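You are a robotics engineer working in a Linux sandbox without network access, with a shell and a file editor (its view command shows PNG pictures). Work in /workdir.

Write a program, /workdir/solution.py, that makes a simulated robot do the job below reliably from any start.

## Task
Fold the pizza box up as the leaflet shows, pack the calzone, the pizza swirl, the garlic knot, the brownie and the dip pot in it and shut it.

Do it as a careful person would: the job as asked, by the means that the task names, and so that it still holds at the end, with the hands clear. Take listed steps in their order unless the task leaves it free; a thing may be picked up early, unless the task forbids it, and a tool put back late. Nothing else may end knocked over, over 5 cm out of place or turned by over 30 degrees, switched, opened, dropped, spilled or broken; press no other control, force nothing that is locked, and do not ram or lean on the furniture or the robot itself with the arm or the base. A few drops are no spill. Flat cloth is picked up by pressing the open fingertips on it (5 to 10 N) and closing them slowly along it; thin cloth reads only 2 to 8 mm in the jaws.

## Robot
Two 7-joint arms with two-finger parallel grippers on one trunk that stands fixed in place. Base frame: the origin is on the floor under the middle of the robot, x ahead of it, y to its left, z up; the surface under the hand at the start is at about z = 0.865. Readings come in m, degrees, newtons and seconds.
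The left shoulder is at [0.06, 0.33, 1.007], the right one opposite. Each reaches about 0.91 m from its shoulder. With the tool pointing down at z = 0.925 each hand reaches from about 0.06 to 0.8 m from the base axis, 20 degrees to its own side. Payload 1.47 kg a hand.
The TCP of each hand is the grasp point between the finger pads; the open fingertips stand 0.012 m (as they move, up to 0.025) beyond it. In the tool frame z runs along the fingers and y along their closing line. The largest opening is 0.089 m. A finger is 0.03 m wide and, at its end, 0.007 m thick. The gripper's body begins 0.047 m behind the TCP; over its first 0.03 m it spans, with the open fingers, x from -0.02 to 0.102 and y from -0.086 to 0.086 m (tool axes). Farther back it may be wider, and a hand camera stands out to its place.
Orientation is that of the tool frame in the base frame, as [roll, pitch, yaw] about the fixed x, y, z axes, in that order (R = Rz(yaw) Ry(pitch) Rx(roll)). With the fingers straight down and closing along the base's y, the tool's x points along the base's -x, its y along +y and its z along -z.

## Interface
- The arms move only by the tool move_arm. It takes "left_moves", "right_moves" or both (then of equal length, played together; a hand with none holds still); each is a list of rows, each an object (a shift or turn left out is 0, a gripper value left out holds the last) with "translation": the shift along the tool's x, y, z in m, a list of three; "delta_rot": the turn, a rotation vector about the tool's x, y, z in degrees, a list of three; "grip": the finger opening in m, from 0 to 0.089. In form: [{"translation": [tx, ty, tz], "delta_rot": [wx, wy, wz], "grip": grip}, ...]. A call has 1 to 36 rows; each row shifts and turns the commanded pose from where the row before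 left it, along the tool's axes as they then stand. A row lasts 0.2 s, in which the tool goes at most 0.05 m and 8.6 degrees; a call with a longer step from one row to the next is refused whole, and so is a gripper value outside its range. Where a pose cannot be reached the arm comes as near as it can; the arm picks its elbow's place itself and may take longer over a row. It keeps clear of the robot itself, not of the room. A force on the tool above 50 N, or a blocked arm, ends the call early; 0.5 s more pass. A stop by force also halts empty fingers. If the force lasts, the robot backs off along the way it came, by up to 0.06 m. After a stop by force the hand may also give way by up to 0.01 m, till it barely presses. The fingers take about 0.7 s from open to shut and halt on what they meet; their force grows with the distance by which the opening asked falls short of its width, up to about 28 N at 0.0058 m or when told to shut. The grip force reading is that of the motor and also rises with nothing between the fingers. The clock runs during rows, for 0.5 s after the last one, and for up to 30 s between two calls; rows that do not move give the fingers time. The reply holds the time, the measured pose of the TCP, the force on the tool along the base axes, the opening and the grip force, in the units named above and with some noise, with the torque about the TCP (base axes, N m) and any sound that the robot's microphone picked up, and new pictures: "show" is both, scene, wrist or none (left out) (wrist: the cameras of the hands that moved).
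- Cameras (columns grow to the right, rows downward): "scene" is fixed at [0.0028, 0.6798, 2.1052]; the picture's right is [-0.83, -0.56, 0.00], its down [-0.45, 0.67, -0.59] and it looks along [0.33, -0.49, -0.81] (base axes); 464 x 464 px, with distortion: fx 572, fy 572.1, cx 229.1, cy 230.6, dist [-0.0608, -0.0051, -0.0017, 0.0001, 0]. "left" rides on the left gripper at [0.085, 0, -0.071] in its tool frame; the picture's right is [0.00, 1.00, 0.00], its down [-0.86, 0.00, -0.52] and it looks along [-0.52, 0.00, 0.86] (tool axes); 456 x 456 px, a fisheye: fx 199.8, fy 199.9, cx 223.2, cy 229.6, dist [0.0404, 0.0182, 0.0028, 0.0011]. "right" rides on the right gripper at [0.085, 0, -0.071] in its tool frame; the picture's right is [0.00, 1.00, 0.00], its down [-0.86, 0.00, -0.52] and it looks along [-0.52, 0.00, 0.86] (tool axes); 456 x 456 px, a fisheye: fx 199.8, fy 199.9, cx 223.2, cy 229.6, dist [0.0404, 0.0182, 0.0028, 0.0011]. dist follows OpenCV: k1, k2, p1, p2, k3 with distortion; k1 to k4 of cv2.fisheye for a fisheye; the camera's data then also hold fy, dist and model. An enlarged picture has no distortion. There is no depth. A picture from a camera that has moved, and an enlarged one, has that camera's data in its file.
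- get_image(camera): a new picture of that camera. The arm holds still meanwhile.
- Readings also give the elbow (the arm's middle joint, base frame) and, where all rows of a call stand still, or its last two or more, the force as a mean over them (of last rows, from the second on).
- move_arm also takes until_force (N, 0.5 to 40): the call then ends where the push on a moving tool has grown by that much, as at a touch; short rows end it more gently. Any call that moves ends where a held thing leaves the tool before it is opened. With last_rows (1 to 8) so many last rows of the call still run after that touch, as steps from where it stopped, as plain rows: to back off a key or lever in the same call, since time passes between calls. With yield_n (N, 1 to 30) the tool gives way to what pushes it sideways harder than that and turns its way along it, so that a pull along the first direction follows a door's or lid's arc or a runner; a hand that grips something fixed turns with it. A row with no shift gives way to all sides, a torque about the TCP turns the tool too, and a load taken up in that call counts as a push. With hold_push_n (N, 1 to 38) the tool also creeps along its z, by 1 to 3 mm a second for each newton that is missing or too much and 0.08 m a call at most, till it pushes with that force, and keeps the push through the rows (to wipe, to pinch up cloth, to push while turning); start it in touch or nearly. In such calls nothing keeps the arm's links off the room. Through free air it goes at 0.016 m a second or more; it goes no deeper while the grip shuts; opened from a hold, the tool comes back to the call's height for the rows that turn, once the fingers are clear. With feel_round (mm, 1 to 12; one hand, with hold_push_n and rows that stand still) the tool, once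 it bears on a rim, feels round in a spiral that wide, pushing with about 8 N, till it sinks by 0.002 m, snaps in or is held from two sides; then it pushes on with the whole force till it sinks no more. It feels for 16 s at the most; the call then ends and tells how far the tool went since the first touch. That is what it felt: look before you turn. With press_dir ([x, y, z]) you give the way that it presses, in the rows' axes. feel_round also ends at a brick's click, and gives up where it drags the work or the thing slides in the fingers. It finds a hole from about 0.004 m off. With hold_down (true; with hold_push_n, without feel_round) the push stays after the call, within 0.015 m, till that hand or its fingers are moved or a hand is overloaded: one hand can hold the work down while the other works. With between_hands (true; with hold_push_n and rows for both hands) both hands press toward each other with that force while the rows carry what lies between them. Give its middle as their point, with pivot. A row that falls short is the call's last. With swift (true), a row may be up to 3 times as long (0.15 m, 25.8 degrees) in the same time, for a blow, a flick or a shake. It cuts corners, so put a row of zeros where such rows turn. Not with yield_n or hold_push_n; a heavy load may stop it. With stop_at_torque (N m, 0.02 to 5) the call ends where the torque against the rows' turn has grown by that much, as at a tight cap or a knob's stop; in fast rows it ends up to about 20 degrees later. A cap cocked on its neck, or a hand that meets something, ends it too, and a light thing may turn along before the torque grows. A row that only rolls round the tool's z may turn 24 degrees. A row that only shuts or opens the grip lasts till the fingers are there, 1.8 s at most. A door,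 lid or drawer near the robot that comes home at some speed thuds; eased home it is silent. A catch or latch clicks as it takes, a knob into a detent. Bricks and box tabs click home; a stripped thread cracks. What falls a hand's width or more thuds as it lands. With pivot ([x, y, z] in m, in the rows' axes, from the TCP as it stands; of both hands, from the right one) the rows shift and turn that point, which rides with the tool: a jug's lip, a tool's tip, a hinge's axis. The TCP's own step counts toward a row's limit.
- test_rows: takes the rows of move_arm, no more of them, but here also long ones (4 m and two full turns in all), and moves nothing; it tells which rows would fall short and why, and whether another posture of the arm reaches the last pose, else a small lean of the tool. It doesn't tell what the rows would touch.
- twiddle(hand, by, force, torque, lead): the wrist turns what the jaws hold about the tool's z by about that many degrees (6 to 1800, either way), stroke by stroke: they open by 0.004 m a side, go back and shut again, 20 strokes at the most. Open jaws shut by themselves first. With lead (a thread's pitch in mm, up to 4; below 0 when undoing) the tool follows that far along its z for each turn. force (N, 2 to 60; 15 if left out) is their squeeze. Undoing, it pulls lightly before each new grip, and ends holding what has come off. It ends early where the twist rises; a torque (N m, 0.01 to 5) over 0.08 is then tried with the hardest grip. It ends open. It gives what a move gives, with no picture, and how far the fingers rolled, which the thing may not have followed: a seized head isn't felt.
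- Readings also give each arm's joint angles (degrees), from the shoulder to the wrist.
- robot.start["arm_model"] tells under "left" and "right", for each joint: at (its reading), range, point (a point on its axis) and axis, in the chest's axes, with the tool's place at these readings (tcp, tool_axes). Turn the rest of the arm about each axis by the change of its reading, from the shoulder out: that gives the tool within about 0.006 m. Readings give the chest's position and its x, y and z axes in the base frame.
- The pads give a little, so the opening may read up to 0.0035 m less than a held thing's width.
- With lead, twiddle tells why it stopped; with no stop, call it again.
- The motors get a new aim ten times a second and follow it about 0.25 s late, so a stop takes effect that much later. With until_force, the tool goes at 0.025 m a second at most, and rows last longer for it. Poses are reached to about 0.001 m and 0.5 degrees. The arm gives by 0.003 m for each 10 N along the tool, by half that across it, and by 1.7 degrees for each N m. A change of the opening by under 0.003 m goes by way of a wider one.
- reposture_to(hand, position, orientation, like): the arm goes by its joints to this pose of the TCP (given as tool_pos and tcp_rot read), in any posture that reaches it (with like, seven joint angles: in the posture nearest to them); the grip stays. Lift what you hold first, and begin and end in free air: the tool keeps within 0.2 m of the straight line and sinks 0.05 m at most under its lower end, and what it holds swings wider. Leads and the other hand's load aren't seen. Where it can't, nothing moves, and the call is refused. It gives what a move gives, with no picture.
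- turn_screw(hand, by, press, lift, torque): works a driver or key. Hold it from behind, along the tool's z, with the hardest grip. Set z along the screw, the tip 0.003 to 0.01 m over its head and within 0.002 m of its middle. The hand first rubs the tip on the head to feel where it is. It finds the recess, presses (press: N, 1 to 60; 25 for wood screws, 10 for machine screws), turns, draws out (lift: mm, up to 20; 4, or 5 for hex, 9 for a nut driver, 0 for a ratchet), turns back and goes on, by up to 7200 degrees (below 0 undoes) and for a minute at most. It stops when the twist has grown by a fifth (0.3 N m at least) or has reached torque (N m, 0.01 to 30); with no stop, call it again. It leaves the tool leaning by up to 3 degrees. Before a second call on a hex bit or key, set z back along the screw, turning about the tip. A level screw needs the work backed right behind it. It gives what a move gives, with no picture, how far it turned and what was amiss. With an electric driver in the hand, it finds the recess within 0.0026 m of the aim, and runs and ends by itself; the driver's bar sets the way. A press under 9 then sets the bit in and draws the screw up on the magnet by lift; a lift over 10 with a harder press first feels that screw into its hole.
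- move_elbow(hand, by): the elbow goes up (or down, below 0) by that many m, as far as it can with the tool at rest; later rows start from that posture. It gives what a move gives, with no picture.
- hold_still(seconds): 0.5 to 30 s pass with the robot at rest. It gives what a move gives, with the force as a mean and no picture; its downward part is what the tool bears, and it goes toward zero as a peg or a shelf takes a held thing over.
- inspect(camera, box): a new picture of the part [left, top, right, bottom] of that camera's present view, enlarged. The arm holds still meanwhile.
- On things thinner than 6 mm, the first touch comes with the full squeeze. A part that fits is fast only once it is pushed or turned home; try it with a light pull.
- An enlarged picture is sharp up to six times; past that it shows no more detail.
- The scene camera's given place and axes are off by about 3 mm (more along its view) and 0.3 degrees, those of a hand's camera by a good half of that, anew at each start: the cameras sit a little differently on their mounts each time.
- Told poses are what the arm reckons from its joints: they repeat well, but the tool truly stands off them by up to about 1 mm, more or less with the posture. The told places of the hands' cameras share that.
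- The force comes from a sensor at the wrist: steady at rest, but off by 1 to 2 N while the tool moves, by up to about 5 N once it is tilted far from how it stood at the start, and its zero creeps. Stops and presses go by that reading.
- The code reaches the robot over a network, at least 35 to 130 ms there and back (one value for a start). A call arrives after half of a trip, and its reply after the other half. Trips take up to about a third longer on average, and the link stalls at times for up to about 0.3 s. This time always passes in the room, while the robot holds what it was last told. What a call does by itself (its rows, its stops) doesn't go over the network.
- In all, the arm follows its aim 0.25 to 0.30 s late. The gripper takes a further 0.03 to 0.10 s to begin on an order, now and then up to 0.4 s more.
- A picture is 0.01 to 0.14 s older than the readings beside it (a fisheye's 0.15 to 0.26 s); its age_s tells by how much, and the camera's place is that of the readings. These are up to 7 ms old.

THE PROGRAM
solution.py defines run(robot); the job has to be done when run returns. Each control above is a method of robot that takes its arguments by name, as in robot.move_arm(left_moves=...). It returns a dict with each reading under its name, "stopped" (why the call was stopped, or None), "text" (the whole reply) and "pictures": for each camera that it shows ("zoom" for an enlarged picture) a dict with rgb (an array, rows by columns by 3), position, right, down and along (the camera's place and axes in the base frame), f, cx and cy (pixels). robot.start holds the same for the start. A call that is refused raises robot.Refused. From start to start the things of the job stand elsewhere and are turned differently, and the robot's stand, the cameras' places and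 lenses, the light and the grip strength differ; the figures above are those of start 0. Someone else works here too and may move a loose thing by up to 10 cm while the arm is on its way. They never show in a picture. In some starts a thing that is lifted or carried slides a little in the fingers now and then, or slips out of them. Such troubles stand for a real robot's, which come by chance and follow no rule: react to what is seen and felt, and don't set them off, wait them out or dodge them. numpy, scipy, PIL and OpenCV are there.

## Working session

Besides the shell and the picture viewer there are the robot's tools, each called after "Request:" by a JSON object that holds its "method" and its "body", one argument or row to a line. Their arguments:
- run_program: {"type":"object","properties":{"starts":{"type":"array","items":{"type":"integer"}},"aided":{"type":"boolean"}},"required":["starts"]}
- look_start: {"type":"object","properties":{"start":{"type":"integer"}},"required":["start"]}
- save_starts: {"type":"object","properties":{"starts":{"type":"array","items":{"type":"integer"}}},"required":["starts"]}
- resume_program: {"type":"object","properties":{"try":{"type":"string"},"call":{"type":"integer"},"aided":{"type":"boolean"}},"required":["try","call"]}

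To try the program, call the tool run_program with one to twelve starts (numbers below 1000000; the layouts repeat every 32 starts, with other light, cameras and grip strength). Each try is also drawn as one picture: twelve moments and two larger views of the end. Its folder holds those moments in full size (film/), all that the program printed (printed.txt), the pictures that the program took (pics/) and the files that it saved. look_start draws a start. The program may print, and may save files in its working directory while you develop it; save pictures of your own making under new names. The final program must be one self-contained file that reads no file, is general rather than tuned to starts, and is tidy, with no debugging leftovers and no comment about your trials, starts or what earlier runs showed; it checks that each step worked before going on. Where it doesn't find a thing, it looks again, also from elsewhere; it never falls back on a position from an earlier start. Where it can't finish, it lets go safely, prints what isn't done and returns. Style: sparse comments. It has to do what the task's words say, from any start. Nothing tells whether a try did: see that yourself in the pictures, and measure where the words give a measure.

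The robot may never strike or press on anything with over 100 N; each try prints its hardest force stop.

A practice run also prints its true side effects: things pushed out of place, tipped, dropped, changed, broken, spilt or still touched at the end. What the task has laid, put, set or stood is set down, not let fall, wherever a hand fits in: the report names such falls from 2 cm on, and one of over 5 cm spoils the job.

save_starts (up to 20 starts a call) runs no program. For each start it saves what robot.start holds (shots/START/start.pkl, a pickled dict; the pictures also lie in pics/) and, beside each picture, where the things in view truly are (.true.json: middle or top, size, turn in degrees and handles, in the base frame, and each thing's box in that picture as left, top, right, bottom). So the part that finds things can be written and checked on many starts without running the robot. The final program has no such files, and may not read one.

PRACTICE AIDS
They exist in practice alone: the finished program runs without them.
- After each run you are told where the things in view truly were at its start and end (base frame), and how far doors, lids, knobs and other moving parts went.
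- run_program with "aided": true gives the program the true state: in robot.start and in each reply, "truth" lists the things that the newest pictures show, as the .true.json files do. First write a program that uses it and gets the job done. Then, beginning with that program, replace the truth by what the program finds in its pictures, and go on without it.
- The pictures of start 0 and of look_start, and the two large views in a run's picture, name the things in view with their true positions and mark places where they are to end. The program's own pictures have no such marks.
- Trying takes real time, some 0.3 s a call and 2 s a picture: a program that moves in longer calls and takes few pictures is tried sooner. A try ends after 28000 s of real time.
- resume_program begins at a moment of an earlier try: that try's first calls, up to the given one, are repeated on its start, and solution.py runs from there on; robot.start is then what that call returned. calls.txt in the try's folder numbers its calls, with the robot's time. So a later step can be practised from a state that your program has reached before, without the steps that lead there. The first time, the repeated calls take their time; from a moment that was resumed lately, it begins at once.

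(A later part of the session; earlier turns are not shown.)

Request:
{"method": "run_program", "body": {
  "starts": [0,4,7,10,13,18],
  "aided": true
}}

```text
start 0: the program ran to its end; ended at 113 s after 92 calls; force stops 0; side effects: none; picture: runs/041_start0/film.png
truly, at the start (base frame, m): pizza box middle [0.454, -0.167, 0.866], turned -86.0 degrees; calzone middle [0.4, 0.377, 0.888], turned 11.0 degrees; pizza box inside top [0.456, -0.167, 0.868], turned -86.0 degrees; pizza swirl middle [0.459, 0.229, 0.886], turned -79.0 degrees; garlic knot middle [0.377, 0.221, 0.888], turned -79.0 degrees; brownie middle [0.368, 0.299, 0.887], turned -79.0 degrees; dip pot middle [0.45, 0.308, 0.888], turned -79.0 degrees; serving board middle [0.408, 0.303, 0.871], turned -83.0 degrees; pizza box left side middle [0.446, -0.056, 0.866], turned to 0.0 degrees (shut 90.0, open 0.0); pizza box left front ear middle [0.329, -0.065, 0.866], turned to -0.0 degrees (shut 90.0, open 0.0); pizza box front wall middle [0.339, -0.175, 0.866], turned to -0.0 degrees (shut 90.0, open 0.0); pizza box wall top middle [0.311, -0.177, 0.866], turned to -0.0 degrees (shut 90.0, open 0.0); pizza box inner wall middle [0.285, -0.179, 0.866], turned to -0.0 degrees (shut 90.0, open 0.0); pizza box left back ear middle [0.561, -0.048, 0.866], turned to 0.0 degrees (shut 90.0, open 0.0); pizza box back wall middle [0.57, -0.159, 0.866], turned to -0.0 degrees (shut 90.0, open 0.0); slice of bread middle [0.645, 0.24, 0.893], turned -80.0 degrees
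truly, at the end (base frame, m): pizza box middle [0.454, -0.167, 0.866], turned -86.0 degrees; calzone middle [0.401, 0.377, 0.888], turned 11.0 degrees; pizza box inside top [0.456, -0.167, 0.868], turned -86.0 degrees; pizza swirl middle [0.458, 0.231, 0.886], turned -80.0 degrees; garlic knot middle [0.378, 0.221, 0.888], turned -79.0 degrees; brownie middle [0.368, 0.299, 0.887], turned -79.0 degrees; dip pot middle [0.45, 0.308, 0.888], turned -79.0 degrees; serving board middle [0.408, 0.303, 0.871], turned -83.0 degrees; slice of bread middle [0.645, 0.24, 0.893], turned -80.0 degrees; pizza box right front ear middle [0.345, -0.285, 0.866], turned to -0.0 degrees (shut 90.0, open 0.0); pizza box wall top middle [0.311, -0.177, 0.866], turned to -0.0 degrees (shut 90.0, open 0.0); pizza box front wall middle [0.339, -0.175, 0.866], turned to -0.0 degrees (shut 90.0, open 0.0); pizza box inner wall middle [0.285, -0.179, 0.866], turned to -0.0 degrees (shut 90.0, open 0.0); pizza box right side middle [0.462, -0.277, 0.866], turned to 0.0 degrees (shut 90.0, open 0.0); toaster browning dial middle [0.692, 0.42, 0.903], turned to 100.0 degrees (shut 0.0, open 250.0); toaster cancel button middle [0.695, 0.48, 0.903], slid to -0.0 (shut 0.0, open 0.002)
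truly, parts that move: pizza box left side turns from 90 (shut) to 0 (open) degrees: 0 at the start, 0 to 0 on the way, 0 at the end; pizza box left front ear turns from 90 (shut) to 0 (open) degrees: -0 at the start, -0 to -0 on the way, -0 at the end; pizza box front wall turns from 90 (shut) to 0 (open) degrees: -0 at the start, -0 to -0 on the way, -0 at the end; pizza box wall top turns from 90 (shut) to 0 (open) degrees: -0 at the start, -0 to -0 on the way, -0 at the end; pizza box inner wall turns from 90 (shut) to 0 (open) degrees: -0 at the start, -0 to -0 on the way, -0 at the end; pizza box left back ear turns from 90 (shut) to 0 (open) degrees: 0 at the start, 0 to 0 on the way, 0 at the end; pizza box back wall turns from 90 (shut) to 0 (open) degrees: -0 at the start, -0 to -0 on the way, -0 at the end; pizza box right front ear turns from 90 (shut) to 0 (open) degrees: -0 at the start, -0 to -0 on the way, -0 at the end
01,378,19)a(191,0,0)F(0,1,11)g36 box(454,-167,4)
#12 t34 L(399,377,75)a(191,0,0)F(0,0,0)g55 box(454,-167,4)
#13 t36 L(458,231,75)a(191,0,0)F(0,0,0)g66 box(454,-167,4)
#15 t38 L(459,230,16)a(191,0,0)F(0,0,0)g66 box(454,-167,4)
pizza swirl 3 4:4.1/0.0/t39.2 3:2.7/0.0/t40.6 2:2.7/0.0/t41.4 1:0.8/0.1/t42.8 0:0.8/0.1/t43.6 -1:-1.3/0.9/t44.9 -2:-1.3/0.0/t45.8 -3:-3.5/1.3/t46.8 -4:-3.5/1.4/t47.6 -5:-3.9/2.1/t49.0 -6:-5.6/3.0/t50.0 
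#16 t51 L(458,230,51)a(191,0,0)F(0,0,0)g42 box(454,-167,4)
  up -6.0 2.5 [-0.2  0.2 -0.3] [0.458, 0.23, 0.925] 0
#18 t53 L(459,230,12)a(191,0,0)F(0,0,2)g42 box(454,-167,4)
#19 t55 L(458,230,74)a(191,0,0)F(0,0,0)g62 box(454,-167,4)
#20 t56 L(376,223,74)a(191,0,0)F(0,0,0)g62 box(454,-167,4)
#22 t57 L(377,220,17)a(191,0,0)F(0,0,0)g62 box(454,-167,4)
garlic knot 3 4:3.4/0.0/t58.3 3:3.4/0.0/t59.1 2:2.2/0.1/t60.5 1:1.1/0.1/t61.9 0:0.1/0.0/t63.3 -1:-1.0/0.3/t64.6 -2:-1.0/0.1/t65.5 -3:-3.5/1.0/t66.5 -4:-3.5/1.4/t67.3 -5:-4.2/2.9/t68.8 -6:-4.6/2.5/t70.2 stopped in row 1 (left hand): the held thing left the tool; the commanded pose is now the measured one
#23 t72 L(377,221,53)a(191,0,0)F(0,0,0)g38 box(454,-167,4)
  up -5.399999999999999 2.1 [ 0.   0.1 -0.3] [0.377, 0.221, 0.927] 0
#25 t73 L(377,220,14)a(191,0,0)F(0,0,1)g38 box(454,-167,4)
#26 t75 L(377,220,76)a(191,0,0)F(0,0,0)g56 box(454,-167,4)
#27 t76 L(368,299,76)a(191,0,0)F(0,0,0)g60 box(454,-167,4)
#29 t78 L(368,298,16)a(191,0,0)F(0,0,0)g60 box(454,-167,4)
brownie 3 4:4.4/0.1/t78.5 3:3.6/0.0/t79.9 2:2.1/0.1/t81.3 1:0.8/0.1/t82.6 0:0.0/1.3/t84.0 -1:0.0/0.7/t84.8 -2:-2.9/1.0/t85.6 -3:-2.9/1.0/t86.5 -4:-3.2/1.7/t87.8 -5:-4.4/2.1/t89.3 -6:-5.5/2.6/t90.7 stopped in row 1 (left hand): the held thing left the tool; the commanded pose is now the measured one
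#30 t92 L(368,299,54)a(191,0,0)F(0,0,0)g36 box(454,-167,4)
  up -5.5 2.0 [ 0.  -0.2 -0.2] [0.368, 0.299, 0.927] 0
#32 t93 L(368,299,14)a(191,0,0)F(0,0,0)g36 box(454,-167,4)
#33 t95 L(367,298,76)a(191,0,0)F(0,0,0)g56 box(454,-167,4)
#34 t96 L(450,308,76)a(191,0,0)F(0,0,0)g65 box(454,-167,4)
#36 t98 L(450,307,17)a(191,0,0)F(0,0,0)g65 box(454,-167,4)
dip pot 3 4:4.1/0.0/t98.9 3:3.3/0.0/t100.3 2:2.6/0.1/t101.6 1:1.1/0.1/t103.0 0:-0.3/0.0/t104.4 -1:-0.6/0.8/t105.7 -2:-0.6/3.3/t107.3 -3:-0.6/9.5/t108.4 
#37 t110 L(450,308,53)a(191,0,0)F(0,0,0)g46 box(454,-167,4)
  up -0.6000000000000014 10.1 [-0.2 -0.1 -0.3] [0.45, 0.308, 0.928] 0
#39 t111 L(450,307,13)a(191,0,0)F(0,0,0)g46 box(454,-167,4)
#40 t113 L(449,307,75)a(191,0,0)F(0,0,0)g60 box(454,-167,4)

start 4: the program ran to its end; ended at 119 s after 93 calls; force stops 0; side effects: none; picture: runs/041_start4/film.png
truly, at the start (base frame, m): pizza box middle [0.513, -0.164, 0.866], turned -107.0 degrees; calzone middle [0.489, 0.097, 0.888], turned -174.0 degrees; pizza box inside top [0.514, -0.165, 0.868], turned -107.0 degrees; pizza swirl middle [0.442, 0.25, 0.886], turned 96.0 degrees; garlic knot middle [0.524, 0.25, 0.888], turned 96.0 degrees; brownie middle [0.527, 0.172, 0.887], turned 96.0 degrees; dip pot middle [0.445, 0.17, 0.888], turned 96.0 degrees; pizza box wall top middle [0.376, -0.123, 0.866], turned to -0.0 degrees (shut 90.0, open 0.0); pizza box inner wall middle [0.35, -0.115, 0.866], turned to -0.0 degrees (shut 90.0, open 0.0); pizza box front wall middle [0.402, -0.131, 0.866], turned to -0.0 degrees (shut 90.0, open 0.0); pizza box left front ear middle [0.432, -0.025, 0.866], turned to -0.0 degrees (shut 90.0, open 0.0); pizza box right front ear middle [0.368, -0.236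, 0.866], turned to -0.0 degrees (shut 90.0, open 0.0); pizza box left side middle [0.545, -0.058, 0.866], turned to 0.0 degrees (shut 90.0, open 0.0); pizza box right side middle [0.48, -0.27, 0.866], turned to 0.0 degrees (shut 90.0, open 0.0); serving board middle [0.487, 0.171, 0.871], turned 92.0 degrees; pizza box back wall middle [0.623, -0.198, 0.866], turned to -0.0 degrees (shut 90.0, open 0.0)
truly, at the end (base frame, m): pizza box middle [0.513, -0.164, 0.866], turned -107.0 degrees; calzone middle [0.489, 0.097, 0.888], turned -174.0 degrees; pizza box inside top [0.514, -0.165, 0.868], turned -107.0 degrees; pizza swirl middle [0.443, 0.25, 0.886], turned 96.0 degrees; garlic knot middle [0.525, 0.25, 0.888], turned 96.0 degrees; brownie middle [0.527, 0.172, 0.887], turned 96.0 degrees; dip pot middle [0.445, 0.17, 0.888], turned 96.0 degrees; serving board middle [0.487, 0.171, 0.871], turned 92.0 degrees; pizza box left front ear middle [0.432, -0.025, 0.866], turned to -0.0 degrees (shut 90.0, open 0.0); pizza box right front ear middle [0.368, -0.236, 0.866], turned to -0.0 degrees (shut 90.0, open 0.0); slice of bread middle [0.695, 0.14, 0.893], turned -80.0 degrees; pizza box left side middle [0.545, -0.058, 0.866], turned to 0.0 degrees (shut 90.0, open 0.0); pizza box right side middle [0.48, -0.27, 0.866], turned to 0.0 degrees (shut 90.0, open 0.0); pizza box wall top middle [0.376, -0.123, 0.866], turned to -0.0 degrees (shut 90.0, open 0.0); pizza box front wall middle [0.402, -0.131, 0.866], turned to -0.0 degrees (shut 90.0, open 0.0); pizza box inner wall middle [0.35, -0.115, 0.866], turned to -0.0 degrees (shut 90.0, open 0.0)
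truly, parts that move: pizza box wall top turns from 90 (shut) to 0 (open) degrees: -0 at the start, -0 to -0 on the way, -0 at the end; pizza box inner wall turns from 90 (shut) to 0 (open) degrees: -0 at the start, -0 to -0 on the way, -0 at the end; pizza box front wall turns from 90 (shut) to 0 (open) degrees: -0 at the start, -0 to -0 on the way, -0 at the end; pizza box left front ear turns from 90 (shut) to 0 (open) degrees: -0 at the start, -0 to -0 on the way, -0 at the end; pizza box right front ear turns from 90 (shut) to 0 (open) degrees: -0 at the start, -0 to -0 on the way, -0 at the end; pizza box left side turns from 90 (shut) to 0 (open) degrees: 0 at the start, 0 to 0 on the way, 0 at the end; pizza box right side turns from 90 (shut) to 0 (open) degrees: 0 at the start, 0 to 0 on the way, 0 at the end; pizza box back wall turns from 90 (shut) to 0 (open) degrees: -0 at the start, -0 to -0 on the way, -0 at the end
0)F(0,0,0)g66 box(513,-164,-17)
pizza swirl 3 4:3.7/0.0/t39.6 3:3.7/0.0/t40.4 2:1.5/0.0/t41.7 1:1.5/0.0/t42.5 0:-0.5/0.1/t43.9 -1:-0.5/0.1/t44.7 -2:-2.0/0.3/t46.0 -3:-2.0/0.6/t46.8 -4:-3.6/2.5/t48.2 -5:-4.0/1.0/t49.4 -6:-4.9/0.8/t51.3 stopped in row 1 (left hand): the held thing left the tool; the commanded pose is now the measured one
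#16 t52 L(442,250,53)a(186,0,0)F(0,0,0)g43 box(513,-164,-17)
  up -4.899999999999999 1.0 [-0.3  0.5 -0.3] [0.443, 0.25, 0.927] 0
#18 t54 L(442,250,12)a(186,0,0)F(0,0,0)g43 box(513,-164,-17)
#19 t56 L(442,250,75)a(186,0,0)F(0,0,0)g62 box(513,-164,-17)
#20 t58 L(524,249,75)a(186,0,0)F(0,0,0)g61 box(513,-164,-17)
#22 t59 L(524,250,17)a(186,0,0)F(0,0,0)g61 box(513,-164,-17)
garlic knot 3 4:3.9/0.0/t60.0 3:3.9/0.1/t60.8 2:1.9/0.0/t62.1 1:1.0/0.1/t63.5 0:0.1/0.2/t64.8 -1:-1.0/0.2/t66.2 -2:-1.4/0.4/t67.4 -3:-2.3/0.3/t68.6 -4:-2.3/0.8/t70.4 -5:-4.3/1.4/t71.4 -6:-2.3/0.1/t73.4 stopped in row 1 (left hand): the held thing left the tool; the commanded pose is now the measured one
#23 t75 L(524,250,54)a(186,0,0)F(0,0,0)g38 box(513,-164,-17)
  up -5.399999999999999 1.6 [-0.1  0.  -0.4] [0.524, 0.25, 0.927] 0
#25 t77 L(524,249,14)a(186,0,0)F(0,0,2)g38 box(513,-164,-17)
#26 t79 L(524,250,75)a(186,0,0)F(0,0,0)g57 box(513,-164,-17)
#27 t80 L(527,172,75)a(186,0,0)F(0,0,0)g60 box(513,-164,-17)
#29 t83 L(527,172,18)a(186,0,0)F(0,0,0)g60 box(513,-164,-17)
brownie 3 4:4.0/0.1/t83.6 3:3.1/0.1/t85.0 2:1.6/0.0/t86.3 1:1.6/0.0/t87.2 0:0.0/0.1/t88.5 -1:-0.9/0.5/t89.8 -2:-1.5/1.2/t91.1 -3:-2.8/1.0/t92.3 -4:-3.3/1.7/t93.8 -5:-4.4/2.4/t95.6 -6:-5.3/1.7/t97.2 stopped in row 1 (left hand): the held thing left the tool; the commanded pose is now the measured one
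#30 t98 L(527,172,53)a(186,0,0)F(0,0,-1)g37 box(513,-164,-17)
  up -5.299999999999997 0.9 [ 0.   0.  -0.6] [0.527, 0.172, 0.925] 0
#32 t100 L(527,172,12)a(186,0,0)F(0,0,1)g36 box(513,-164,-17)
#33 t102 L(527,172,75)a(186,0,0)F(0,0,-1)g56 box(513,-164,-17)
#34 t103 L(444,170,75)a(186,0,0)F(0,0,0)g65 box(513,-164,-17)
#36 t105 L(445,170,17)a(186,0,0)F(0,0,0)g65 box(513,-164,-17)
dip pot 3 4:3.8/0.1/t105.7 3:2.5/0.0/t107.1 2:2.5/0.2/t107.9 1:1.0/0.1/t109.2 0:-0.1/0.1/t110.6 -1:-0.6/0.8/t111.9 -2:-0.6/4.4/t112.9 -3:-0.6/4.2/t113.7 -4:-0.6/10.2/t114.5 
#37 t116 L(445,170,53)a(186,0,0)F(0,0,-1)g46 box(513,-164,-17)
  up -0.6000000000000014 9.7 [ 0.2  0.  -0.7] [0.445, 0.17, 0.927] 0
#39 t117 L(445,170,13)a(186,0,0)F(0,0,1)g46 box(513,-164,-17)
#40 t119 L(445,170,75)a(186,0,0)F(0,0,0)g60 box(513,-164,-17)

start 7: the program ran to its end; ended at 122 s after 93 calls; force stops 0; side effects: calzone broken; picture: runs/041_start7/film.png
truly, at the start (base frame, m): pizza box middle [0.4, -0.161, 0.866], turned -59.0 degrees; calzone middle [0.393, 0.297, 0.888], turned 2.0 degrees; pizza box inside top [0.401, -0.16, 0.868], turned -59.0 degrees; pizza swirl middle [0.428, 0.141, 0.886], turned -88.0 degrees; garlic knot middle [0.347, 0.146, 0.888], turned -88.0 degrees; brownie middle [0.35, 0.224, 0.887], turned -88.0 degrees; dip pot middle [0.432, 0.221, 0.888], turned -88.0 degrees; pizza box left side middle [0.343, -0.066, 0.866], turned to 0.0 degrees (shut 90.0, open 0.0); pizza box left back ear middle [0.441, -0.007, 0.866], turned to 0.0 degrees (shut 90.0, open 0.0); pizza box left front ear middle [0.242, -0.127, 0.866], turned to -0.0 degrees (shut 90.0, open 0.0); serving board middle [0.39, 0.223, 0.871], turned -92.0 degrees; pizza box back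 wall middle [0.499, -0.101, 0.866], turned to -0.0 degrees (shut 90.0, open 0.0); pizza box front wall middle [0.301, -0.221, 0.866], turned to -0.0 degrees (shut 90.0, open 0.0); pizza box wall top middle [0.277, -0.235, 0.866], turned to -0.0 degrees (shut 90.0, open 0.0); pizza box inner wall middle [0.254, -0.249, 0.866], turned to -0.0 degrees (shut 90.0, open 0.0); pizza box left lid wing middle [0.544, 0.044, 0.866], turned to 0.0 degrees (shut 90.0, open 0.0)
truly, at the end (base frame, m): pizza box middle [0.4, -0.161, 0.866], turned -59.0 degrees; calzone middle [0.393, 0.297, 0.888], turned 2.0 degrees; pizza box inside top [0.401, -0.16, 0.868], turned -59.0 degrees; pizza swirl middle [0.429, 0.141, 0.886], turned -88.0 degrees; garlic knot middle [0.347, 0.146, 0.888], turned -88.0 degrees; brownie middle [0.35, 0.224, 0.887], turned -88.0 degrees; dip pot middle [0.432, 0.221, 0.888], turned -88.0 degrees; serving board middle [0.39, 0.223, 0.871], turned -92.0 degrees; slice of bread middle [0.595, 0.24, 0.893], turned -80.0 degrees; pizza box left lid wing middle [0.544, 0.044, 0.866], turned to 0.0 degrees (shut 90.0, open 0.0); pizza box right front ear middle [0.357, -0.316, 0.866], turned to -0.0 degrees (shut 90.0, open 0.0); pizza box wall top middle [0.277, -0.235, 0.866], turned to -0.0 degrees (shut 90.0, open 0.0); pizza box front wall middle [0.301, -0.221, 0.866], turned to -0.0 degrees (shut 90.0, open 0.0); pizza box left back ear middle [0.441, -0.007, 0.866], turned to 0.0 degrees (shut 90.0, open 0.0); pizza box inner wall middle [0.254, -0.249, 0.866], turned to -0.0 degrees (shut 90.0, open 0.0); pizza box right side middle [0.457, -0.256, 0.866], turned to 0.0 degrees (shut 90.0, open 0.0)
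truly, parts that move: pizza box left side turns from 90 (shut) to 0 (open) degrees: 0 at the start, 0 to 0 on the way, 0 at the end; pizza box left back ear turns from 90 (shut) to 0 (open) degrees: 0 at the start, 0 to 0 on the way, 0 at the end; pizza box left front ear turns from 90 (shut) to 0 (open) degrees: -0 at the start, -0 to -0 on the way, -0 at the end; pizza box back wall turns from 90 (shut) to 0 (open) degrees: -0 at the start, -0 to -0 on the way, -0 at the end; pizza box front wall turns from 90 (shut) to 0 (open) degrees: -0 at the start, -0 to -0 on the way, -0 at the end; pizza box wall top turns from 90 (shut) to 0 (open) degrees: -0 at the start, -0 to -0 on the way, -0 at the end; pizza box inner wall turns from 90 (shut) to 0 (open) degrees: -0 at the start, -0 to -0 on the way, -0 at the end; pizza box left lid wing turns from 90 (shut) to 0 (open) degrees: 0 at the start, 0 to 0 on the way, 0 at the end
1,31)
  up -5.700000000000003 1.4 [-0.1  0.3 -0.5] [0.393, 0.297, 0.927] 1
#11 t34 L(393,297,14)a(182,0,0)F(0,0,1)g35 box(400,-161,31)
#12 t36 L(393,297,77)a(182,0,0)F(0,0,0)g55 box(400,-161,31)
#13 t38 L(428,142,76)a(182,0,0)F(0,0,0)g66 box(400,-161,31)
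#15 t41 L(428,142,18)a(182,0,0)F(0,0,0)g66 box(400,-161,31)
pizza swirl 3 4:4.1/0.0/t41.7 3:2.8/0.0/t43.0 2:1.9/0.2/t44.4 1:0.7/0.0/t45.8 0:0.0/0.0/t47.2 -1:-0.9/0.9/t48.6 -2:-1.5/0.4/t49.9 -3:-4.0/1.2/t51.0 -4:-4.0/1.4/t51.8 -5:-4.3/1.3/t53.1 -6:-5.5/2.2/t54.7 
#16 t56 L(428,141,52)a(182,0,0)F(0,1,0)g42 box(400,-161,31)
  up -5.5 1.5 [-0.2  0.6 -0.3] [0.429, 0.14, 0.924] 0
#18 t58 L(428,141,13)a(182,0,0)F(1,0,2)g42 box(400,-161,31)
#19 t60 L(428,141,76)a(182,0,0)F(0,0,0)g62 box(400,-161,31)
#20 t61 L(347,146,75)a(182,0,0)F(0,0,0)g61 box(400,-161,31)
#22 t63 L(347,146,16)a(182,0,0)F(0,0,0)g61 box(400,-161,31)
garlic knot 3 4:4.1/0.1/t63.9 3:3.5/0.2/t65.3 2:2.3/0.0/t66.7 1:0.7/0.0/t68.1 0:0.7/0.0/t69.0 -1:-1.5/1.0/t70.5 -2:-1.5/0.1/t71.3 -3:-2.1/0.9/t73.0 -4:-3.0/1.2/t74.7 -5:-4.3/0.5/t76.4 -6:-4.9/0.9/t78.2 stopped in row 1 (left hand): the held thing left the tool; the commanded pose is now the measured one
#23 t80 L(347,146,53)a(182,0,0)F(0,0,0)g38 box(400,-161,31)
  up -5.5 1.9 [-0.4  0.1 -0.5] [0.347, 0.145, 0.928] 0
#25 t81 L(347,146,12)a(182,0,0)F(0,0,1)g38 box(400,-161,31)
#26 t83 L(347,146,75)a(182,0,0)F(0,0,0)g56 box(400,-161,31)
#27 t84 L(350,224,75)a(182,0,0)F(0,1,0)g60 box(400,-161,31)
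#29 t86 L(349,224,16)a(182,0,0)F(0,0,0)g60 box(400,-161,31)
brownie 3 4:3.6/0.0/t87.0 3:3.6/0.0/t87.8 2:1.7/0.1/t89.2 1:1.7/0.0/t90.1 0:-0.2/0.7/t91.5 -1:-0.2/1.2/t92.4 -2:-2.9/0.6/t93.5 -3:-2.9/1.3/t94.4 -4:3.6/2.3/t96.1 -5:-3.9/2.1/t97.5 -6:-6.0/1.9/t98.4 
#30 t100 L(349,224,53)a(182,0,0)F(0,0,0)g36 box(400,-161,31)
  up -6.0 2.4 [-0.4  0.2  0. ] [0.35, 0.224, 0.927] 0
#32 t101 L(349,224,13)a(182,0,0)F(0,0,1)g36 box(400,-161,31)
#33 t103 L(349,224,76)a(182,0,0)F(0,0,0)g56 box(400,-161,31)
#34 t105 L(431,221,75)a(182,0,0)F(0,0,0)g65 box(400,-161,31)
#36 t106 L(431,221,17)a(182,0,0)F(0,0,0)g65 box(400,-161,31)
dip pot 3 4:3.8/0.0/t107.8 3:3.8/0.0/t108.6 2:1.4/0.1/t110.0 1:1.4/0.0/t110.9 0:-0.2/0.1/t112.3 -1:-0.2/0.0/t113.2 -2:-0.5/3.5/t114.7 -3:-0.5/5.3/t116.1 -4:-0.5/7.7/t117.2 
#37 t118 L(431,221,53)a(182,0,0)F(0,0,0)g46 box(400,-161,31)
  up -0.5 7.4 [-0.3  0.3 -0.3] [0.432, 0.22, 0.928] 0
#39 t120 L(431,222,13)a(182,0,0)F(0,0,0)g46 box(400,-161,31)
#40 t122 L(431,221,76)a(182,0,0)F(0,0,0)g61 box(400,-161,31)

start 10: the program ran to its end; ended at 107 s after 86 calls; force stops 0; side effects: none; picture: runs/041_start10/film.png
truly, at the start (base frame, m): pizza box middle [0.481, -0.191, 0.866], turned -99.0 degrees; calzone middle [0.394, 0.072, 0.888], turned -162.0 degrees; pizza box inside top [0.482, -0.191, 0.868], turned -99.0 degrees; pizza swirl middle [0.318, 0.212, 0.886], turned 108.0 degrees; garlic knot middle [0.398, 0.23, 0.888], turned 108.0 degrees; brownie middle [0.416, 0.154, 0.887], turned 108.0 degrees; dip pot middle [0.337, 0.134, 0.888], turned 108.0 degrees; serving board middle [0.377, 0.144, 0.871], turned 104.0 degrees; pizza box left front ear middle [0.382, -0.063, 0.866], turned to -0.0 degrees (shut 90.0, open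 0.0); pizza box front wall middle [0.366, -0.172, 0.866], turned to -0.0 degrees (shut 90.0, open 0.0); pizza box wall top middle [0.339, -0.168, 0.866], turned to -0.0 degrees (shut 90.0, open 0.0); pizza box inner wall middle [0.313, -0.163, 0.866], turned to 0.0 degrees (shut 90.0, open 0.0); pizza box left side middle [0.498, -0.081, 0.866], turned to 0.0 degrees (shut 90.0, open 0.0); slice of bread middle [0.595, 0.19, 0.893], turned -80.0 degrees; pizza box right front ear middle [0.347, -0.281, 0.866], turned to -0.0 degrees (shut 90.0, open 0.0); pizza box right side middle [0.463, -0.3, 0.866], turned to 0.0 degrees (shut 90.0, open 0.0)
truly, at the end (base frame, m): pizza box middle [0.481, -0.191, 0.866], turned -99.0 degrees; calzone middle [0.395, 0.073, 0.888], turned -162.0 degrees; pizza box inside top [0.482, -0.191, 0.868], turned -99.0 degrees; pizza swirl middle [0.318, 0.212, 0.886], turned 108.0 degrees; garlic knot middle [0.398, 0.229, 0.888], turned 108.0 degrees; brownie middle [0.418, 0.154, 0.887], turned 108.0 degrees; dip pot middle [0.337, 0.134, 0.888], turned 108.0 degrees; serving board middle [0.378, 0.144, 0.871], turned 104.0 degrees; pizza box left front ear middle [0.382, -0.063, 0.866], turned to -0.0 degrees (shut 90.0, open 0.0); pizza box right front ear middle [0.347, -0.281, 0.866], turned to -0.0 degrees (shut 90.0, open 0.0); pizza box wall top middle [0.339, -0.168, 0.866], turned to -0.0 degrees (shut 90.0, open 0.0); pizza box right side middle [0.463, -0.3, 0.866], turned to 0.0 degrees (shut 90.0, open 0.0); pizza box front wall middle [0.366, -0.172, 0.866], turned to -0.0 degrees (shut 90.0, open 0.0); pizza box inner wall middle [0.313, -0.163, 0.866], turned to 0.0 degrees (shut 90.0, open 0.0); slice of bread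 middle [0.595, 0.19, 0.893], turned -80.0 degrees; pizza box left side middle [0.498, -0.081, 0.866], turned to 0.0 degrees (shut 90.0, open 0.0)
truly, parts that move: pizza box left front ear turns from 90 (shut) to 0 (open) degrees: -0 at the start, -0 to -0 on the way, -0 at the end; pizza box front wall turns from 90 (shut) to 0 (open) degrees: -0 at the start, -0 to -0 on the way, -0 at the end; pizza box wall top turns from 90 (shut) to 0 (open) degrees: -0 at the start, -0 to -0 on the way, -0 at the end; pizza box inner wall turns from 90 (shut) to 0 (open) degrees: 0 at the start, 0 to 0 on the way, 0 at the end; pizza box left side turns from 90 (shut) to 0 (open) degrees: 0 at the start, 0 to 0 on the way, 0 at the end; pizza box right front ear turns from 90 (shut) to 0 (open) degrees: -0 at the start, -0 to -0 on the way, -0 at the end; pizza box right side turns from 90 (shut) to 0 (open) degrees: 0 at the start, 0 to 0 on the way, 0 at the end; pizza box right back ear turns from 90 (shut) to 0 (open) degrees: 0 at the start, 0 to 0 on the way, 0 at the end
up -3.8999999999999986 1.9 [ 0.   0.1 -0.2] [0.395, 0.073, 0.888] 0
#11 t30 L(394,72,12)a(198,0,0)F(0,0,0)g37 box(481,-191,-9)
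#12 t32 L(394,72,74)a(198,0,0)F(0,0,0)g55 box(481,-191,-9)
#13 t34 L(317,212,75)a(198,0,0)F(0,0,0)g66 box(481,-191,-9)
#15 t35 L(318,212,16)a(198,0,0)F(0,0,0)g66 box(481,-191,-9)
pizza swirl 1 4:3.8/0.1/t36.2 3:3.8/0.0/t37.1 2:2.6/0.1/t38.4 1:1.3/0.0/t39.8 0:-0.3/0.1/t41.1 -1:-0.3/0.1/t42.0 -2:-1.6/0.6/t43.8 -3:-2.6/1.1/t45.2 -4:-3.2/1.7/t46.5 -5:-5.1/2.4/t47.6 -6:-5.1/1.6/t48.5 
#16 t50 L(318,212,52)a(198,0,0)F(0,0,-1)g43 box(481,-191,-9)
  up -5.100000000000001 1.9 [-0.2 -0.1 -0.6] [0.318, 0.212, 0.926] 0
#18 t51 L(318,212,13)a(198,0,0)F(0,0,0)g43 box(481,-191,-9)
#19 t53 L(318,212,75)a(198,0,0)F(0,0,0)g62 box(481,-191,-9)
#20 t55 L(398,229,75)a(198,0,0)F(0,0,0)g61 box(481,-191,-9)
#22 t56 L(397,229,15)a(198,0,0)F(0,0,0)g61 box(481,-191,-9)
garlic knot 1 4:4.4/0.1/t57.3 3:3.4/0.0/t58.7 2:2.4/0.1/t60.1 1:0.5/0.0/t61.5 0:0.5/0.1/t62.4 -1:-1.4/0.6/t63.8 -2:-1.4/0.4/t64.6 -3:-3.3/1.4/t65.7 -4:-3.3/1.1/t66.5 -5:-1.7/0.1/t68.2 -6:-4.9/1.3/t70.0 stopped in row 1 (left hand): the held thing left the tool; the commanded pose is now the measured one
#23 t71 L(398,229,54)a(198,0,0)F(0,0,0)g38 box(481,-191,-9)
  up -4.899999999999999 1.0 [ 0.2 -0.2  0.1] [0.398, 0.229, 0.928] 0
#25 t73 L(398,229,13)a(198,0,0)F(0,0,0)g38 box(481,-191,-9)
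#26 t75 L(397,229,77)a(198,0,0)F(0,0,0)g57 box(481,-191,-9)
#27 t76 L(416,153,76)a(198,0,0)F(0,0,0)g60 box(481,-191,-9)
#29 t78 L(415,153,17)a(198,0,0)F(0,0,0)g60 box(481,-191,-9)
brownie 1 4:3.4/0.1/t78.5 3:3.4/0.1/t79.4 2:1.5/0.0/t80.8 1:1.5/0.0/t81.6 0:-0.1/0.0/t83.0 -1:-0.7/1.0/t84.5 -2:-2.0/0.5/t85.7 -3:-4.2/12.0/t87.3 
#30 t88 L(415,153,17)a(198,0,0)F(0,0,0)g39 box(481,-191,-9) !! stopped in row 2 (left hand): the held thing left the tool
  up -3.0 0.9 [0.2 0.  0. ] [0.417, 0.154, 0.887] 0
#32 t90 L(415,153,12)a(198,0,0)F(0,0,2)g39 box(481,-191,-9)
#33 t92 L(416,153,74)a(198,0,0)F(0,0,0)g56 box(481,-191,-9)
#34 t93 L(337,134,74)a(198,0,0)F(0,0,0)g65 box(481,-191,-9)
#36 t94 L(336,134,15)a(198,0,0)F(1,0,0)g65 box(481,-191,-9)
dip pot 1 4:4.2/0.1/t95.3 3:3.6/0.1/t96.7 2:1.6/0.2/t98.1 1:1.6/0.0/t99.0 0:-0.3/0.5/t100.4 -1:-0.3/0.2/t101.2 -2:-0.6/5.4/t102.3 
#37 t104 L(336,134,51)a(198,0,0)F(0,0,0)g46 box(481,-191,-9)
  up -0.6000000000000014 5.6 [ 0.  -0.2 -0.3] [0.337, 0.134, 0.927] 0
#39 t105 L(337,134,12)a(198,0,0)F(-1,0,3)g46 box(481,-191,-9)
#40 t107 L(337,134,74)a(198,0,0)F(0,0,0)g61 box(481,-191,-9)

start 13: the program ran to its end; ended at 112 s after 89 calls; force stops 0; side effects: none; picture: runs/041_start13/film.png
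truly, at the start (base frame, m): pizza box middle [0.508, -0.215, 0.866], turned -75.0 degrees; calzone middle [0.466, 0.183, 0.888], turned 9.0 degrees; pizza box inside top [0.509, -0.214, 0.868], turned -75.0 degrees; pizza swirl middle [0.521, 0.034, 0.886], turned -81.0 degrees; garlic knot middle [0.439, 0.029, 0.888], turned -81.0 degrees; brownie middle [0.432, 0.106, 0.887], turned -81.0 degrees; dip pot middle [0.514, 0.113, 0.888], turned -81.0 degrees; pizza box left front ear middle [0.366, -0.138, 0.866], turned to -0.0 degrees (shut 90.0, open 0.0); serving board middle [0.472, 0.11, 0.871], turned -85.0 degrees; pizza box front wall middle [0.396, -0.245, 0.866], turned to -0.0 degrees (shut 90.0, open 0.0); pizza box wall top middle [0.369, -0.252, 0.866], turned to -0.0 degrees (shut 90.0, open 0.0); pizza box inner wall middle [0.343, -0.259, 0.866], turned to -0.0 degrees (shut 90.0, open 0.0); pizza box left side middle [0.479, -0.108, 0.866], turned to 0.0 degrees (shut 90.0, open 0.0); pizza box right front ear middle [0.423, -0.352, 0.866], turned to -0.0 degrees (shut 90.0, open 0.0); pizza box left back ear middle [0.59, -0.078, 0.866], turned to 0.0 degrees (shut 90.0, open 0.0); pizza box right side middle [0.536, -0.322, 0.866], turned to 0.0 degrees (shut 90.0, open 0.0)
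truly, at the end (base frame, m): pizza box middle [0.508, -0.215, 0.866], turned -75.0 degrees; calzone middle [0.466, 0.183, 0.888], turned 9.0 degrees; pizza box inside top [0.509, -0.214, 0.868], turned -75.0 degrees; pizza swirl middle [0.521, 0.034, 0.886], turned -81.0 degrees; garlic knot middle [0.438, 0.028, 0.888], turned -81.0 degrees; brownie middle [0.432, 0.107, 0.887], turned -81.0 degrees; dip pot middle [0.514, 0.113, 0.888], turned -81.0 degrees; serving board middle [0.472, 0.11, 0.871], turned -85.0 degrees; slice of bread middle [0.695, 0.19, 0.893], turned -80.0 degrees; pizza box left back ear middle [0.59, -0.078, 0.866], turned to 0.0 degrees (shut 90.0, open 0.0); pizza box inner wall middle [0.343, -0.259, 0.866], turned to -0.0 degrees (shut 90.0, open 0.0); pizza box wall top middle [0.369, -0.252, 0.866], turned to -0.0 degrees (shut 90.0, open 0.0); pizza box left side middle [0.479, -0.108, 0.866], turned to 0.0 degrees (shut 90.0, open 0.0); pizza box front wall middle [0.396, -0.245, 0.866], turned to -0.0 degrees (shut 90.0, open 0.0); pizza box right front ear middle [0.423, -0.352, 0.866], turned to -0.0 degrees (shut 90.0, open 0.0); pizza box left lid wing middle [0.703, -0.058, 0.866], turned to 0.0 degrees (shut 90.0, open 0.0)
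truly, parts that move: pizza box left front ear turns from 90 (shut) to 0 (open) degrees: -0 at the start, -0 to -0 on the way, -0 at the end; pizza box front wall turns from 90 (shut) to 0 (open) degrees: -0 at the start, -0 to -0 on the way, -0 at the end; pizza box wall top turns from 90 (shut) to 0 (open) degrees: -0 at the start, -0 to -0 on the way, -0 at the end; pizza box inner wall turns from 90 (shut) to 0 (open) degrees: -0 at the start, -0 to -0 on the way, -0 at the end; pizza box left side turns from 90 (shut) to 0 (open) degrees: 0 at the start, 0 to 0 on the way, 0 at the end; pizza box right front ear turns from 90 (shut) to 0 (open) degrees: -0 at the start, -0 to -0 on the way, -0 at the end; pizza box left back ear turns from 90 (shut) to 0 (open) degrees: 0 at the start, 0 to 0 on the way, 0 at the end; pizza box right side turns from 90 (shut) to 0 (open) degrees: 0 at the start, 0 to 0 on the way, 0 at the end
0,0)F(0,0,0)g36 box(508,-215,15)
  up -4.899999999999999 2.1 [ 0.   0.1 -0.5] [0.466, 0.183, 0.928] 0
#11 t31 L(465,184,12)a(189,0,0)F(0,0,0)g36 box(508,-215,15)
#12 t33 L(466,184,74)a(189,0,0)F(0,0,0)g55 box(508,-215,15)
#13 t35 L(521,35,74)a(189,0,0)F(0,0,0)g66 box(508,-215,15)
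#15 t37 L(521,34,15)a(189,0,0)F(0,0,0)g66 box(508,-215,15)
pizza swirl 1 4:3.7/0.0/t38.4 3:3.7/0.1/t39.2 2:1.5/0.0/t40.5 1:1.5/0.0/t41.4 0:-0.5/0.5/t43.0 -1:-0.5/0.4/t43.9 -2:-1.6/0.2/t45.4 -3:-2.5/0.9/t47.0 -4:-3.1/1.5/t48.8 -5:-4.9/1.8/t50.3 -6:-4.9/1.1/t51.3 
#16 t52 L(520,35,52)a(189,0,0)F(0,0,0)g43 box(508,-215,15)
  up -4.899999999999999 1.8 [ 0.2  0.  -0.1] [0.52, 0.034, 0.926] 0
#18 t55 L(520,35,12)a(189,0,0)F(0,0,2)g43 box(508,-215,15)
#19 t57 L(519,35,74)a(189,0,0)F(0,0,0)g62 box(508,-215,15)
#20 t58 L(440,27,76)a(189,0,0)F(0,0,0)g62 box(508,-215,15)
#22 t60 L(440,28,16)a(189,0,0)F(0,0,0)g62 box(508,-215,15)
garlic knot 1 4:3.9/0.0/t61.1 3:3.9/0.1/t62.0 2:1.9/0.1/t63.3 1:1.9/0.0/t64.1 0:-0.1/0.0/t65.5 -1:-0.1/0.1/t66.3 -2:-1.9/1.2/t67.7 -3:-3.0/0.9/t68.9 -4:-3.4/1.7/t70.2 -5:-4.5/1.9/t71.8 -6:-4.9/1.4/t73.3 
#23 t74 L(439,28,53)a(189,0,0)F(0,-1,0)g38 box(508,-215,15)
  up -4.899999999999999 1.9 [ 0.3 -0.6 -0.3] [0.438, 0.028, 0.927] 0
#25 t76 L(439,28,13)a(189,0,0)F(0,0,2)g38 box(508,-215,15)
#26 t78 L(439,28,75)a(189,0,0)F(0,0,-1)g57 box(508,-215,15)
#27 t79 L(432,106,75)a(189,0,0)F(0,0,0)g60 box(508,-215,15)
#29 t81 L(432,106,15)a(189,0,0)F(0,0,0)g60 box(508,-215,15)
brownie 1 4:3.5/0.1/t81.8 3:3.5/0.1/t82.6 2:1.6/0.1/t83.9 1:1.6/0.2/t84.8 0:0.0/0.3/t86.1 -1:0.0/0.3/t86.9 -2:-2.8/1.0/t87.7 -3:-2.4/1.3/t88.5 -4:-2.8/2.8/t90.2 stopped in row 1 (left hand): the held thing left the tool; the commanded pose is now the measured one
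#30 t91 L(432,106,52)a(189,0,0)F(0,0,-1)g39 box(508,-215,15)
  up -3.3000000000000043 1.5 [ 0.1  0.1 -0.8] [0.432, 0.106, 0.927] 0
#32 t93 L(432,107,12)a(189,0,0)F(0,0,0)g39 box(508,-215,15)
#33 t95 L(431,107,74)a(189,0,0)F(0,0,0)g56 box(508,-215,15)
#34 t96 L(513,113,74)a(189,0,0)F(0,0,0)g64 box(508,-215,15)
#36 t98 L(513,113,15)a(189,0,0)F(0,0,0)g64 box(508,-215,15)
dip pot 1 4:3.4/0.0/t99.1 3:3.4/0.1/t99.9 2:2.3/0.1/t101.2 1:1.0/0.1/t102.6 0:0.3/0.1/t103.9 -1:-0.6/1.6/t105.3 -2:-0.6/4.2/t106.4 
#37 t108 L(514,113,51)a(189,0,0)F(0,0,0)g46 box(508,-215,15)
  up -0.6000000000000014 4.3 [-0.2 -0.1 -0.4] [0.515, 0.113, 0.927] 0
#39 t110 L(513,113,12)a(189,0,0)F(0,0,2)g46 box(508,-215,15)
#40 t112 L(513,113,73)a(189,0,0)F(0,0,-1)g61 box(508,-215,15)

start 18: the program ran to its end; ended at 112 s after 92 calls; force stops 0; side effects: pizza swirl was let fall 4 cm into its place; picture: runs/041_start18/film.png
truly, at the start (base frame, m): pizza box middle [0.428, -0.23, 0.866], turned -85.0 degrees; calzone middle [0.391, 0.132, 0.888], turned -153.0 degrees; pizza box inside top [0.43, -0.23, 0.868], turned -85.0 degrees; pizza swirl middle [0.293, 0.257, 0.886], turned 117.0 degrees; garlic knot middle [0.369, 0.287, 0.888], turned 117.0 degrees; brownie middle [0.4, 0.216, 0.887], turned 117.0 degrees; dip pot middle [0.324, 0.184, 0.888], turned 117.0 degrees; serving board middle [0.363, 0.2, 0.871], turned 113.0 degrees; pizza box left side middle [0.418, -0.12, 0.866], turned to 0.0 degrees (shut 90.0, open 0.0); pizza box left front ear middle [0.301, -0.131, 0.866], turned to -0.0 degrees (shut 90.0, open 0.0); pizza box front wall middle [0.313, -0.241, 0.866], turned to -0.0 degrees (shut 90.0, open 0.0); pizza box wall top middle [0.285,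 -0.243, 0.866], turned to -0.0 degrees (shut 90.0, open 0.0); pizza box left back ear middle [0.533, -0.11, 0.866], turned to 0.0 degrees (shut 90.0, open 0.0); pizza box inner wall middle [0.258, -0.245, 0.866], turned to -0.0 degrees (shut 90.0, open 0.0); pizza box back wall middle [0.543, -0.22, 0.866], turned to -0.0 degrees (shut 90.0, open 0.0); pizza box right side middle [0.438, -0.341, 0.866], turned to 0.0 degrees (shut 90.0, open 0.0)
truly, at the end (base frame, m): pizza box middle [0.428, -0.23, 0.866], turned -85.0 degrees; calzone middle [0.393, 0.131, 0.888], turned -153.0 degrees; pizza box inside top [0.43, -0.23, 0.868], turned -85.0 degrees; pizza swirl middle [0.293, 0.258, 0.886], turned 117.0 degrees; garlic knot middle [0.37, 0.286, 0.888], turned 117.0 degrees; brownie middle [0.401, 0.214, 0.887], turned 117.0 degrees; dip pot middle [0.326, 0.182, 0.888], turned 117.0 degrees; serving board middle [0.364, 0.198, 0.871], turned 113.0 degrees; pizza box right front ear middle [0.321, -0.351, 0.866], turned to -0.0 degrees (shut 90.0, open 0.0); pizza box front wall middle [0.313, -0.241, 0.866], turned to -0.0 degrees (shut 90.0, open 0.0); pizza box wall top middle [0.285, -0.243, 0.866], turned to -0.0 degrees (shut 90.0, open 0.0); pizza box inner wall middle [0.258, -0.245, 0.866], turned to -0.0 degrees (shut 90.0, open 0.0); pizza box right side middle [0.438, -0.341, 0.866], turned to 0.0 degrees (shut 90.0, open 0.0); slice of bread middle [0.595, 0.19, 0.893], turned -80.0 degrees; pizza box left front ear middle [0.301, -0.131, 0.866], turned to -0.0 degrees (shut 90.0, open 0.0); pizza box left side middle [0.418, -0.12, 0.866], turned to 0.0 degrees (shut 90.0, open 0.0)
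truly, parts that move: pizza box left side turns from 90 (shut) to 0 (open) degrees: 0 at the start, 0 to 0 on the way, 0 at the end; pizza box left front ear turns from 90 (shut) to 0 (open) degrees: -0 at the start, -0 to -0 on the way, -0 at the end; pizza box front wall turns from 90 (shut) to 0 (open) degrees: -0 at the start, -0 to -0 on the way, -0 at the end; pizza box wall top turns from 90 (shut) to 0 (open) degrees: -0 at the start, -0 to -0 on the way, -0 at the end; pizza box left back ear turns from 90 (shut) to 0 (open) degrees: 0 at the start, 0 to 0 on the way, 0 at the end; pizza box inner wall turns from 90 (shut) to 0 (open) degrees: -0 at the start, -0 to -0 on the way, -0 at the end; pizza box back wall turns from 90 (shut) to 0 (open) degrees: -0 at the start, -0 to -0 on the way, -0 at the end; pizza box right side turns from 90 (shut) to 0 (open) degrees: 0 at the start, 0 to 0 on the way, 0 at the end
11 t32 L(392,132,12)a(207,0,0)F(0,0,1)g35 box(428,-230,5)
#12 t34 L(390,132,75)a(207,0,0)F(0,0,0)g54 box(428,-230,5)
#13 t35 L(293,258,73)a(207,0,0)F(0,0,0)g66 box(428,-230,5)
#15 t36 L(293,258,15)a(207,0,0)F(0,0,0)g66 box(428,-230,5)
pizza swirl 2 4:3.5/0.1/t37.4 3:3.5/0.1/t38.2 2:1.9/0.2/t39.8 1:1.7/0.7/t41.4 0:0.4/0.8/t42.9 -1:-2.8/2.0/t44.0 -2:-1.7/1.2/t45.3 -3:-2.8/1.6/t46.9 -4:-2.8/4.1/t48.2 -5:-3.5/2.9/t49.7 -6:-5.6/3.4/t50.7 
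#16 t53 L(293,258,50)a(207,0,0)F(0,0,0)g42 box(428,-230,5)
  up -5.600000000000001 0.1 [-0.1  0.   0. ] [0.293, 0.258, 0.886] 0
#18 t53 L(293,258,50)a(207,0,0)F(0,0,0)g42 box(428,-230,5) !! stopped in row 1 (left hand): the held thing left the tool
#19 t55 L(293,257,75)a(207,0,0)F(0,0,0)g62 box(428,-230,5)
#20 t57 L(370,286,75)a(207,0,0)F(0,0,0)g60 box(428,-230,5)
#22 t58 L(370,286,15)a(207,0,0)F(0,0,0)g60 box(428,-230,5)
garlic knot 2 4:3.3/0.1/t59.1 3:3.3/0.1/t59.9 2:1.7/0.1/t61.2 1:1.7/0.0/t62.0 0:-0.1/0.3/t63.4 -1:-0.1/0.7/t64.2 -2:-2.7/1.2/t65.2 -3:-2.7/1.1/t66.1 -4:-3.5/1.6/t67.7 -5:-4.3/1.3/t69.3 -6:-4.5/2.4/t70.8 stopped in row 1 (left hand): the held thing left the tool; the commanded pose is now the measured one
#23 t72 L(370,286,53)a(207,0,0)F(0,0,0)g38 box(428,-230,5)
  up -5.300000000000004 1.9 [-0.5  0.  -0.2] [0.37, 0.286, 0.928] 0
#25 t74 L(370,286,13)a(207,0,0)F(0,0,0)g38 box(428,-230,5)
#26 t76 L(370,286,76)a(207,0,0)F(0,0,0)g57 box(428,-230,5)
#27 t76 L(401,214,75)a(207,0,0)F(0,0,0)g60 box(428,-230,5)
#29 t78 L(401,214,16)a(207,0,0)F(0,0,0)g60 box(428,-230,5)
brownie 2 4:4.3/0.0/t79.0 3:3.2/0.0/t80.4 2:2.5/0.0/t81.9 1:1.2/0.0/t83.3 0:-0.4/0.9/t84.7 -1:-0.4/0.5/t85.5 -2:-2.7/1.4/t86.5 -3:-2.7/1.4/t87.4 -4:-4.0/2.2/t89.0 -5:-4.0/1.8/t89.8 -6:-5.6/2.8/t90.8 
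#30 t92 L(401,214,53)a(207,0,0)F(0,0,0)g36 box(428,-230,5)
  up -5.600000000000001 3.7 [-0.1  0.2 -0.3] [0.401, 0.214, 0.927] 0
#32 t94 L(401,214,13)a(207,0,0)F(0,0,1)g36 box(428,-230,5)
#33 t95 L(401,214,75)a(207,0,0)F(0,0,0)g56 box(428,-230,5)
#34 t96 L(326,182,75)a(207,0,0)F(0,0,0)g65 box(428,-230,5)
#36 t98 L(326,182,16)a(207,0,0)F(0,0,0)g65 box(428,-230,5)
dip pot 2 4:3.7/0.1/t99.0 3:2.9/0.0/t100.3 2:2.1/0.0/t101.7 1:1.1/0.1/t103.1 0:-0.2/0.1/t104.5 -1:-0.2/0.0/t105.3 -2:-0.7/3.7/t106.7 -3:-0.7/8.0/t107.7 
#37 t109 L(326,182,52)a(207,0,0)F(0,0,0)g46 box(428,-230,5)
  up -0.6999999999999957 7.8 [ 0.2  0.  -0.1] [0.325, 0.182, 0.928] 0
#39 t110 L(326,182,12)a(207,0,0)F(0,0,1)g46 box(428,-230,5)
#40 t112 L(326,182,75)a(207,0,0)F(0,0,0)g61 box(428,-230,5)
```

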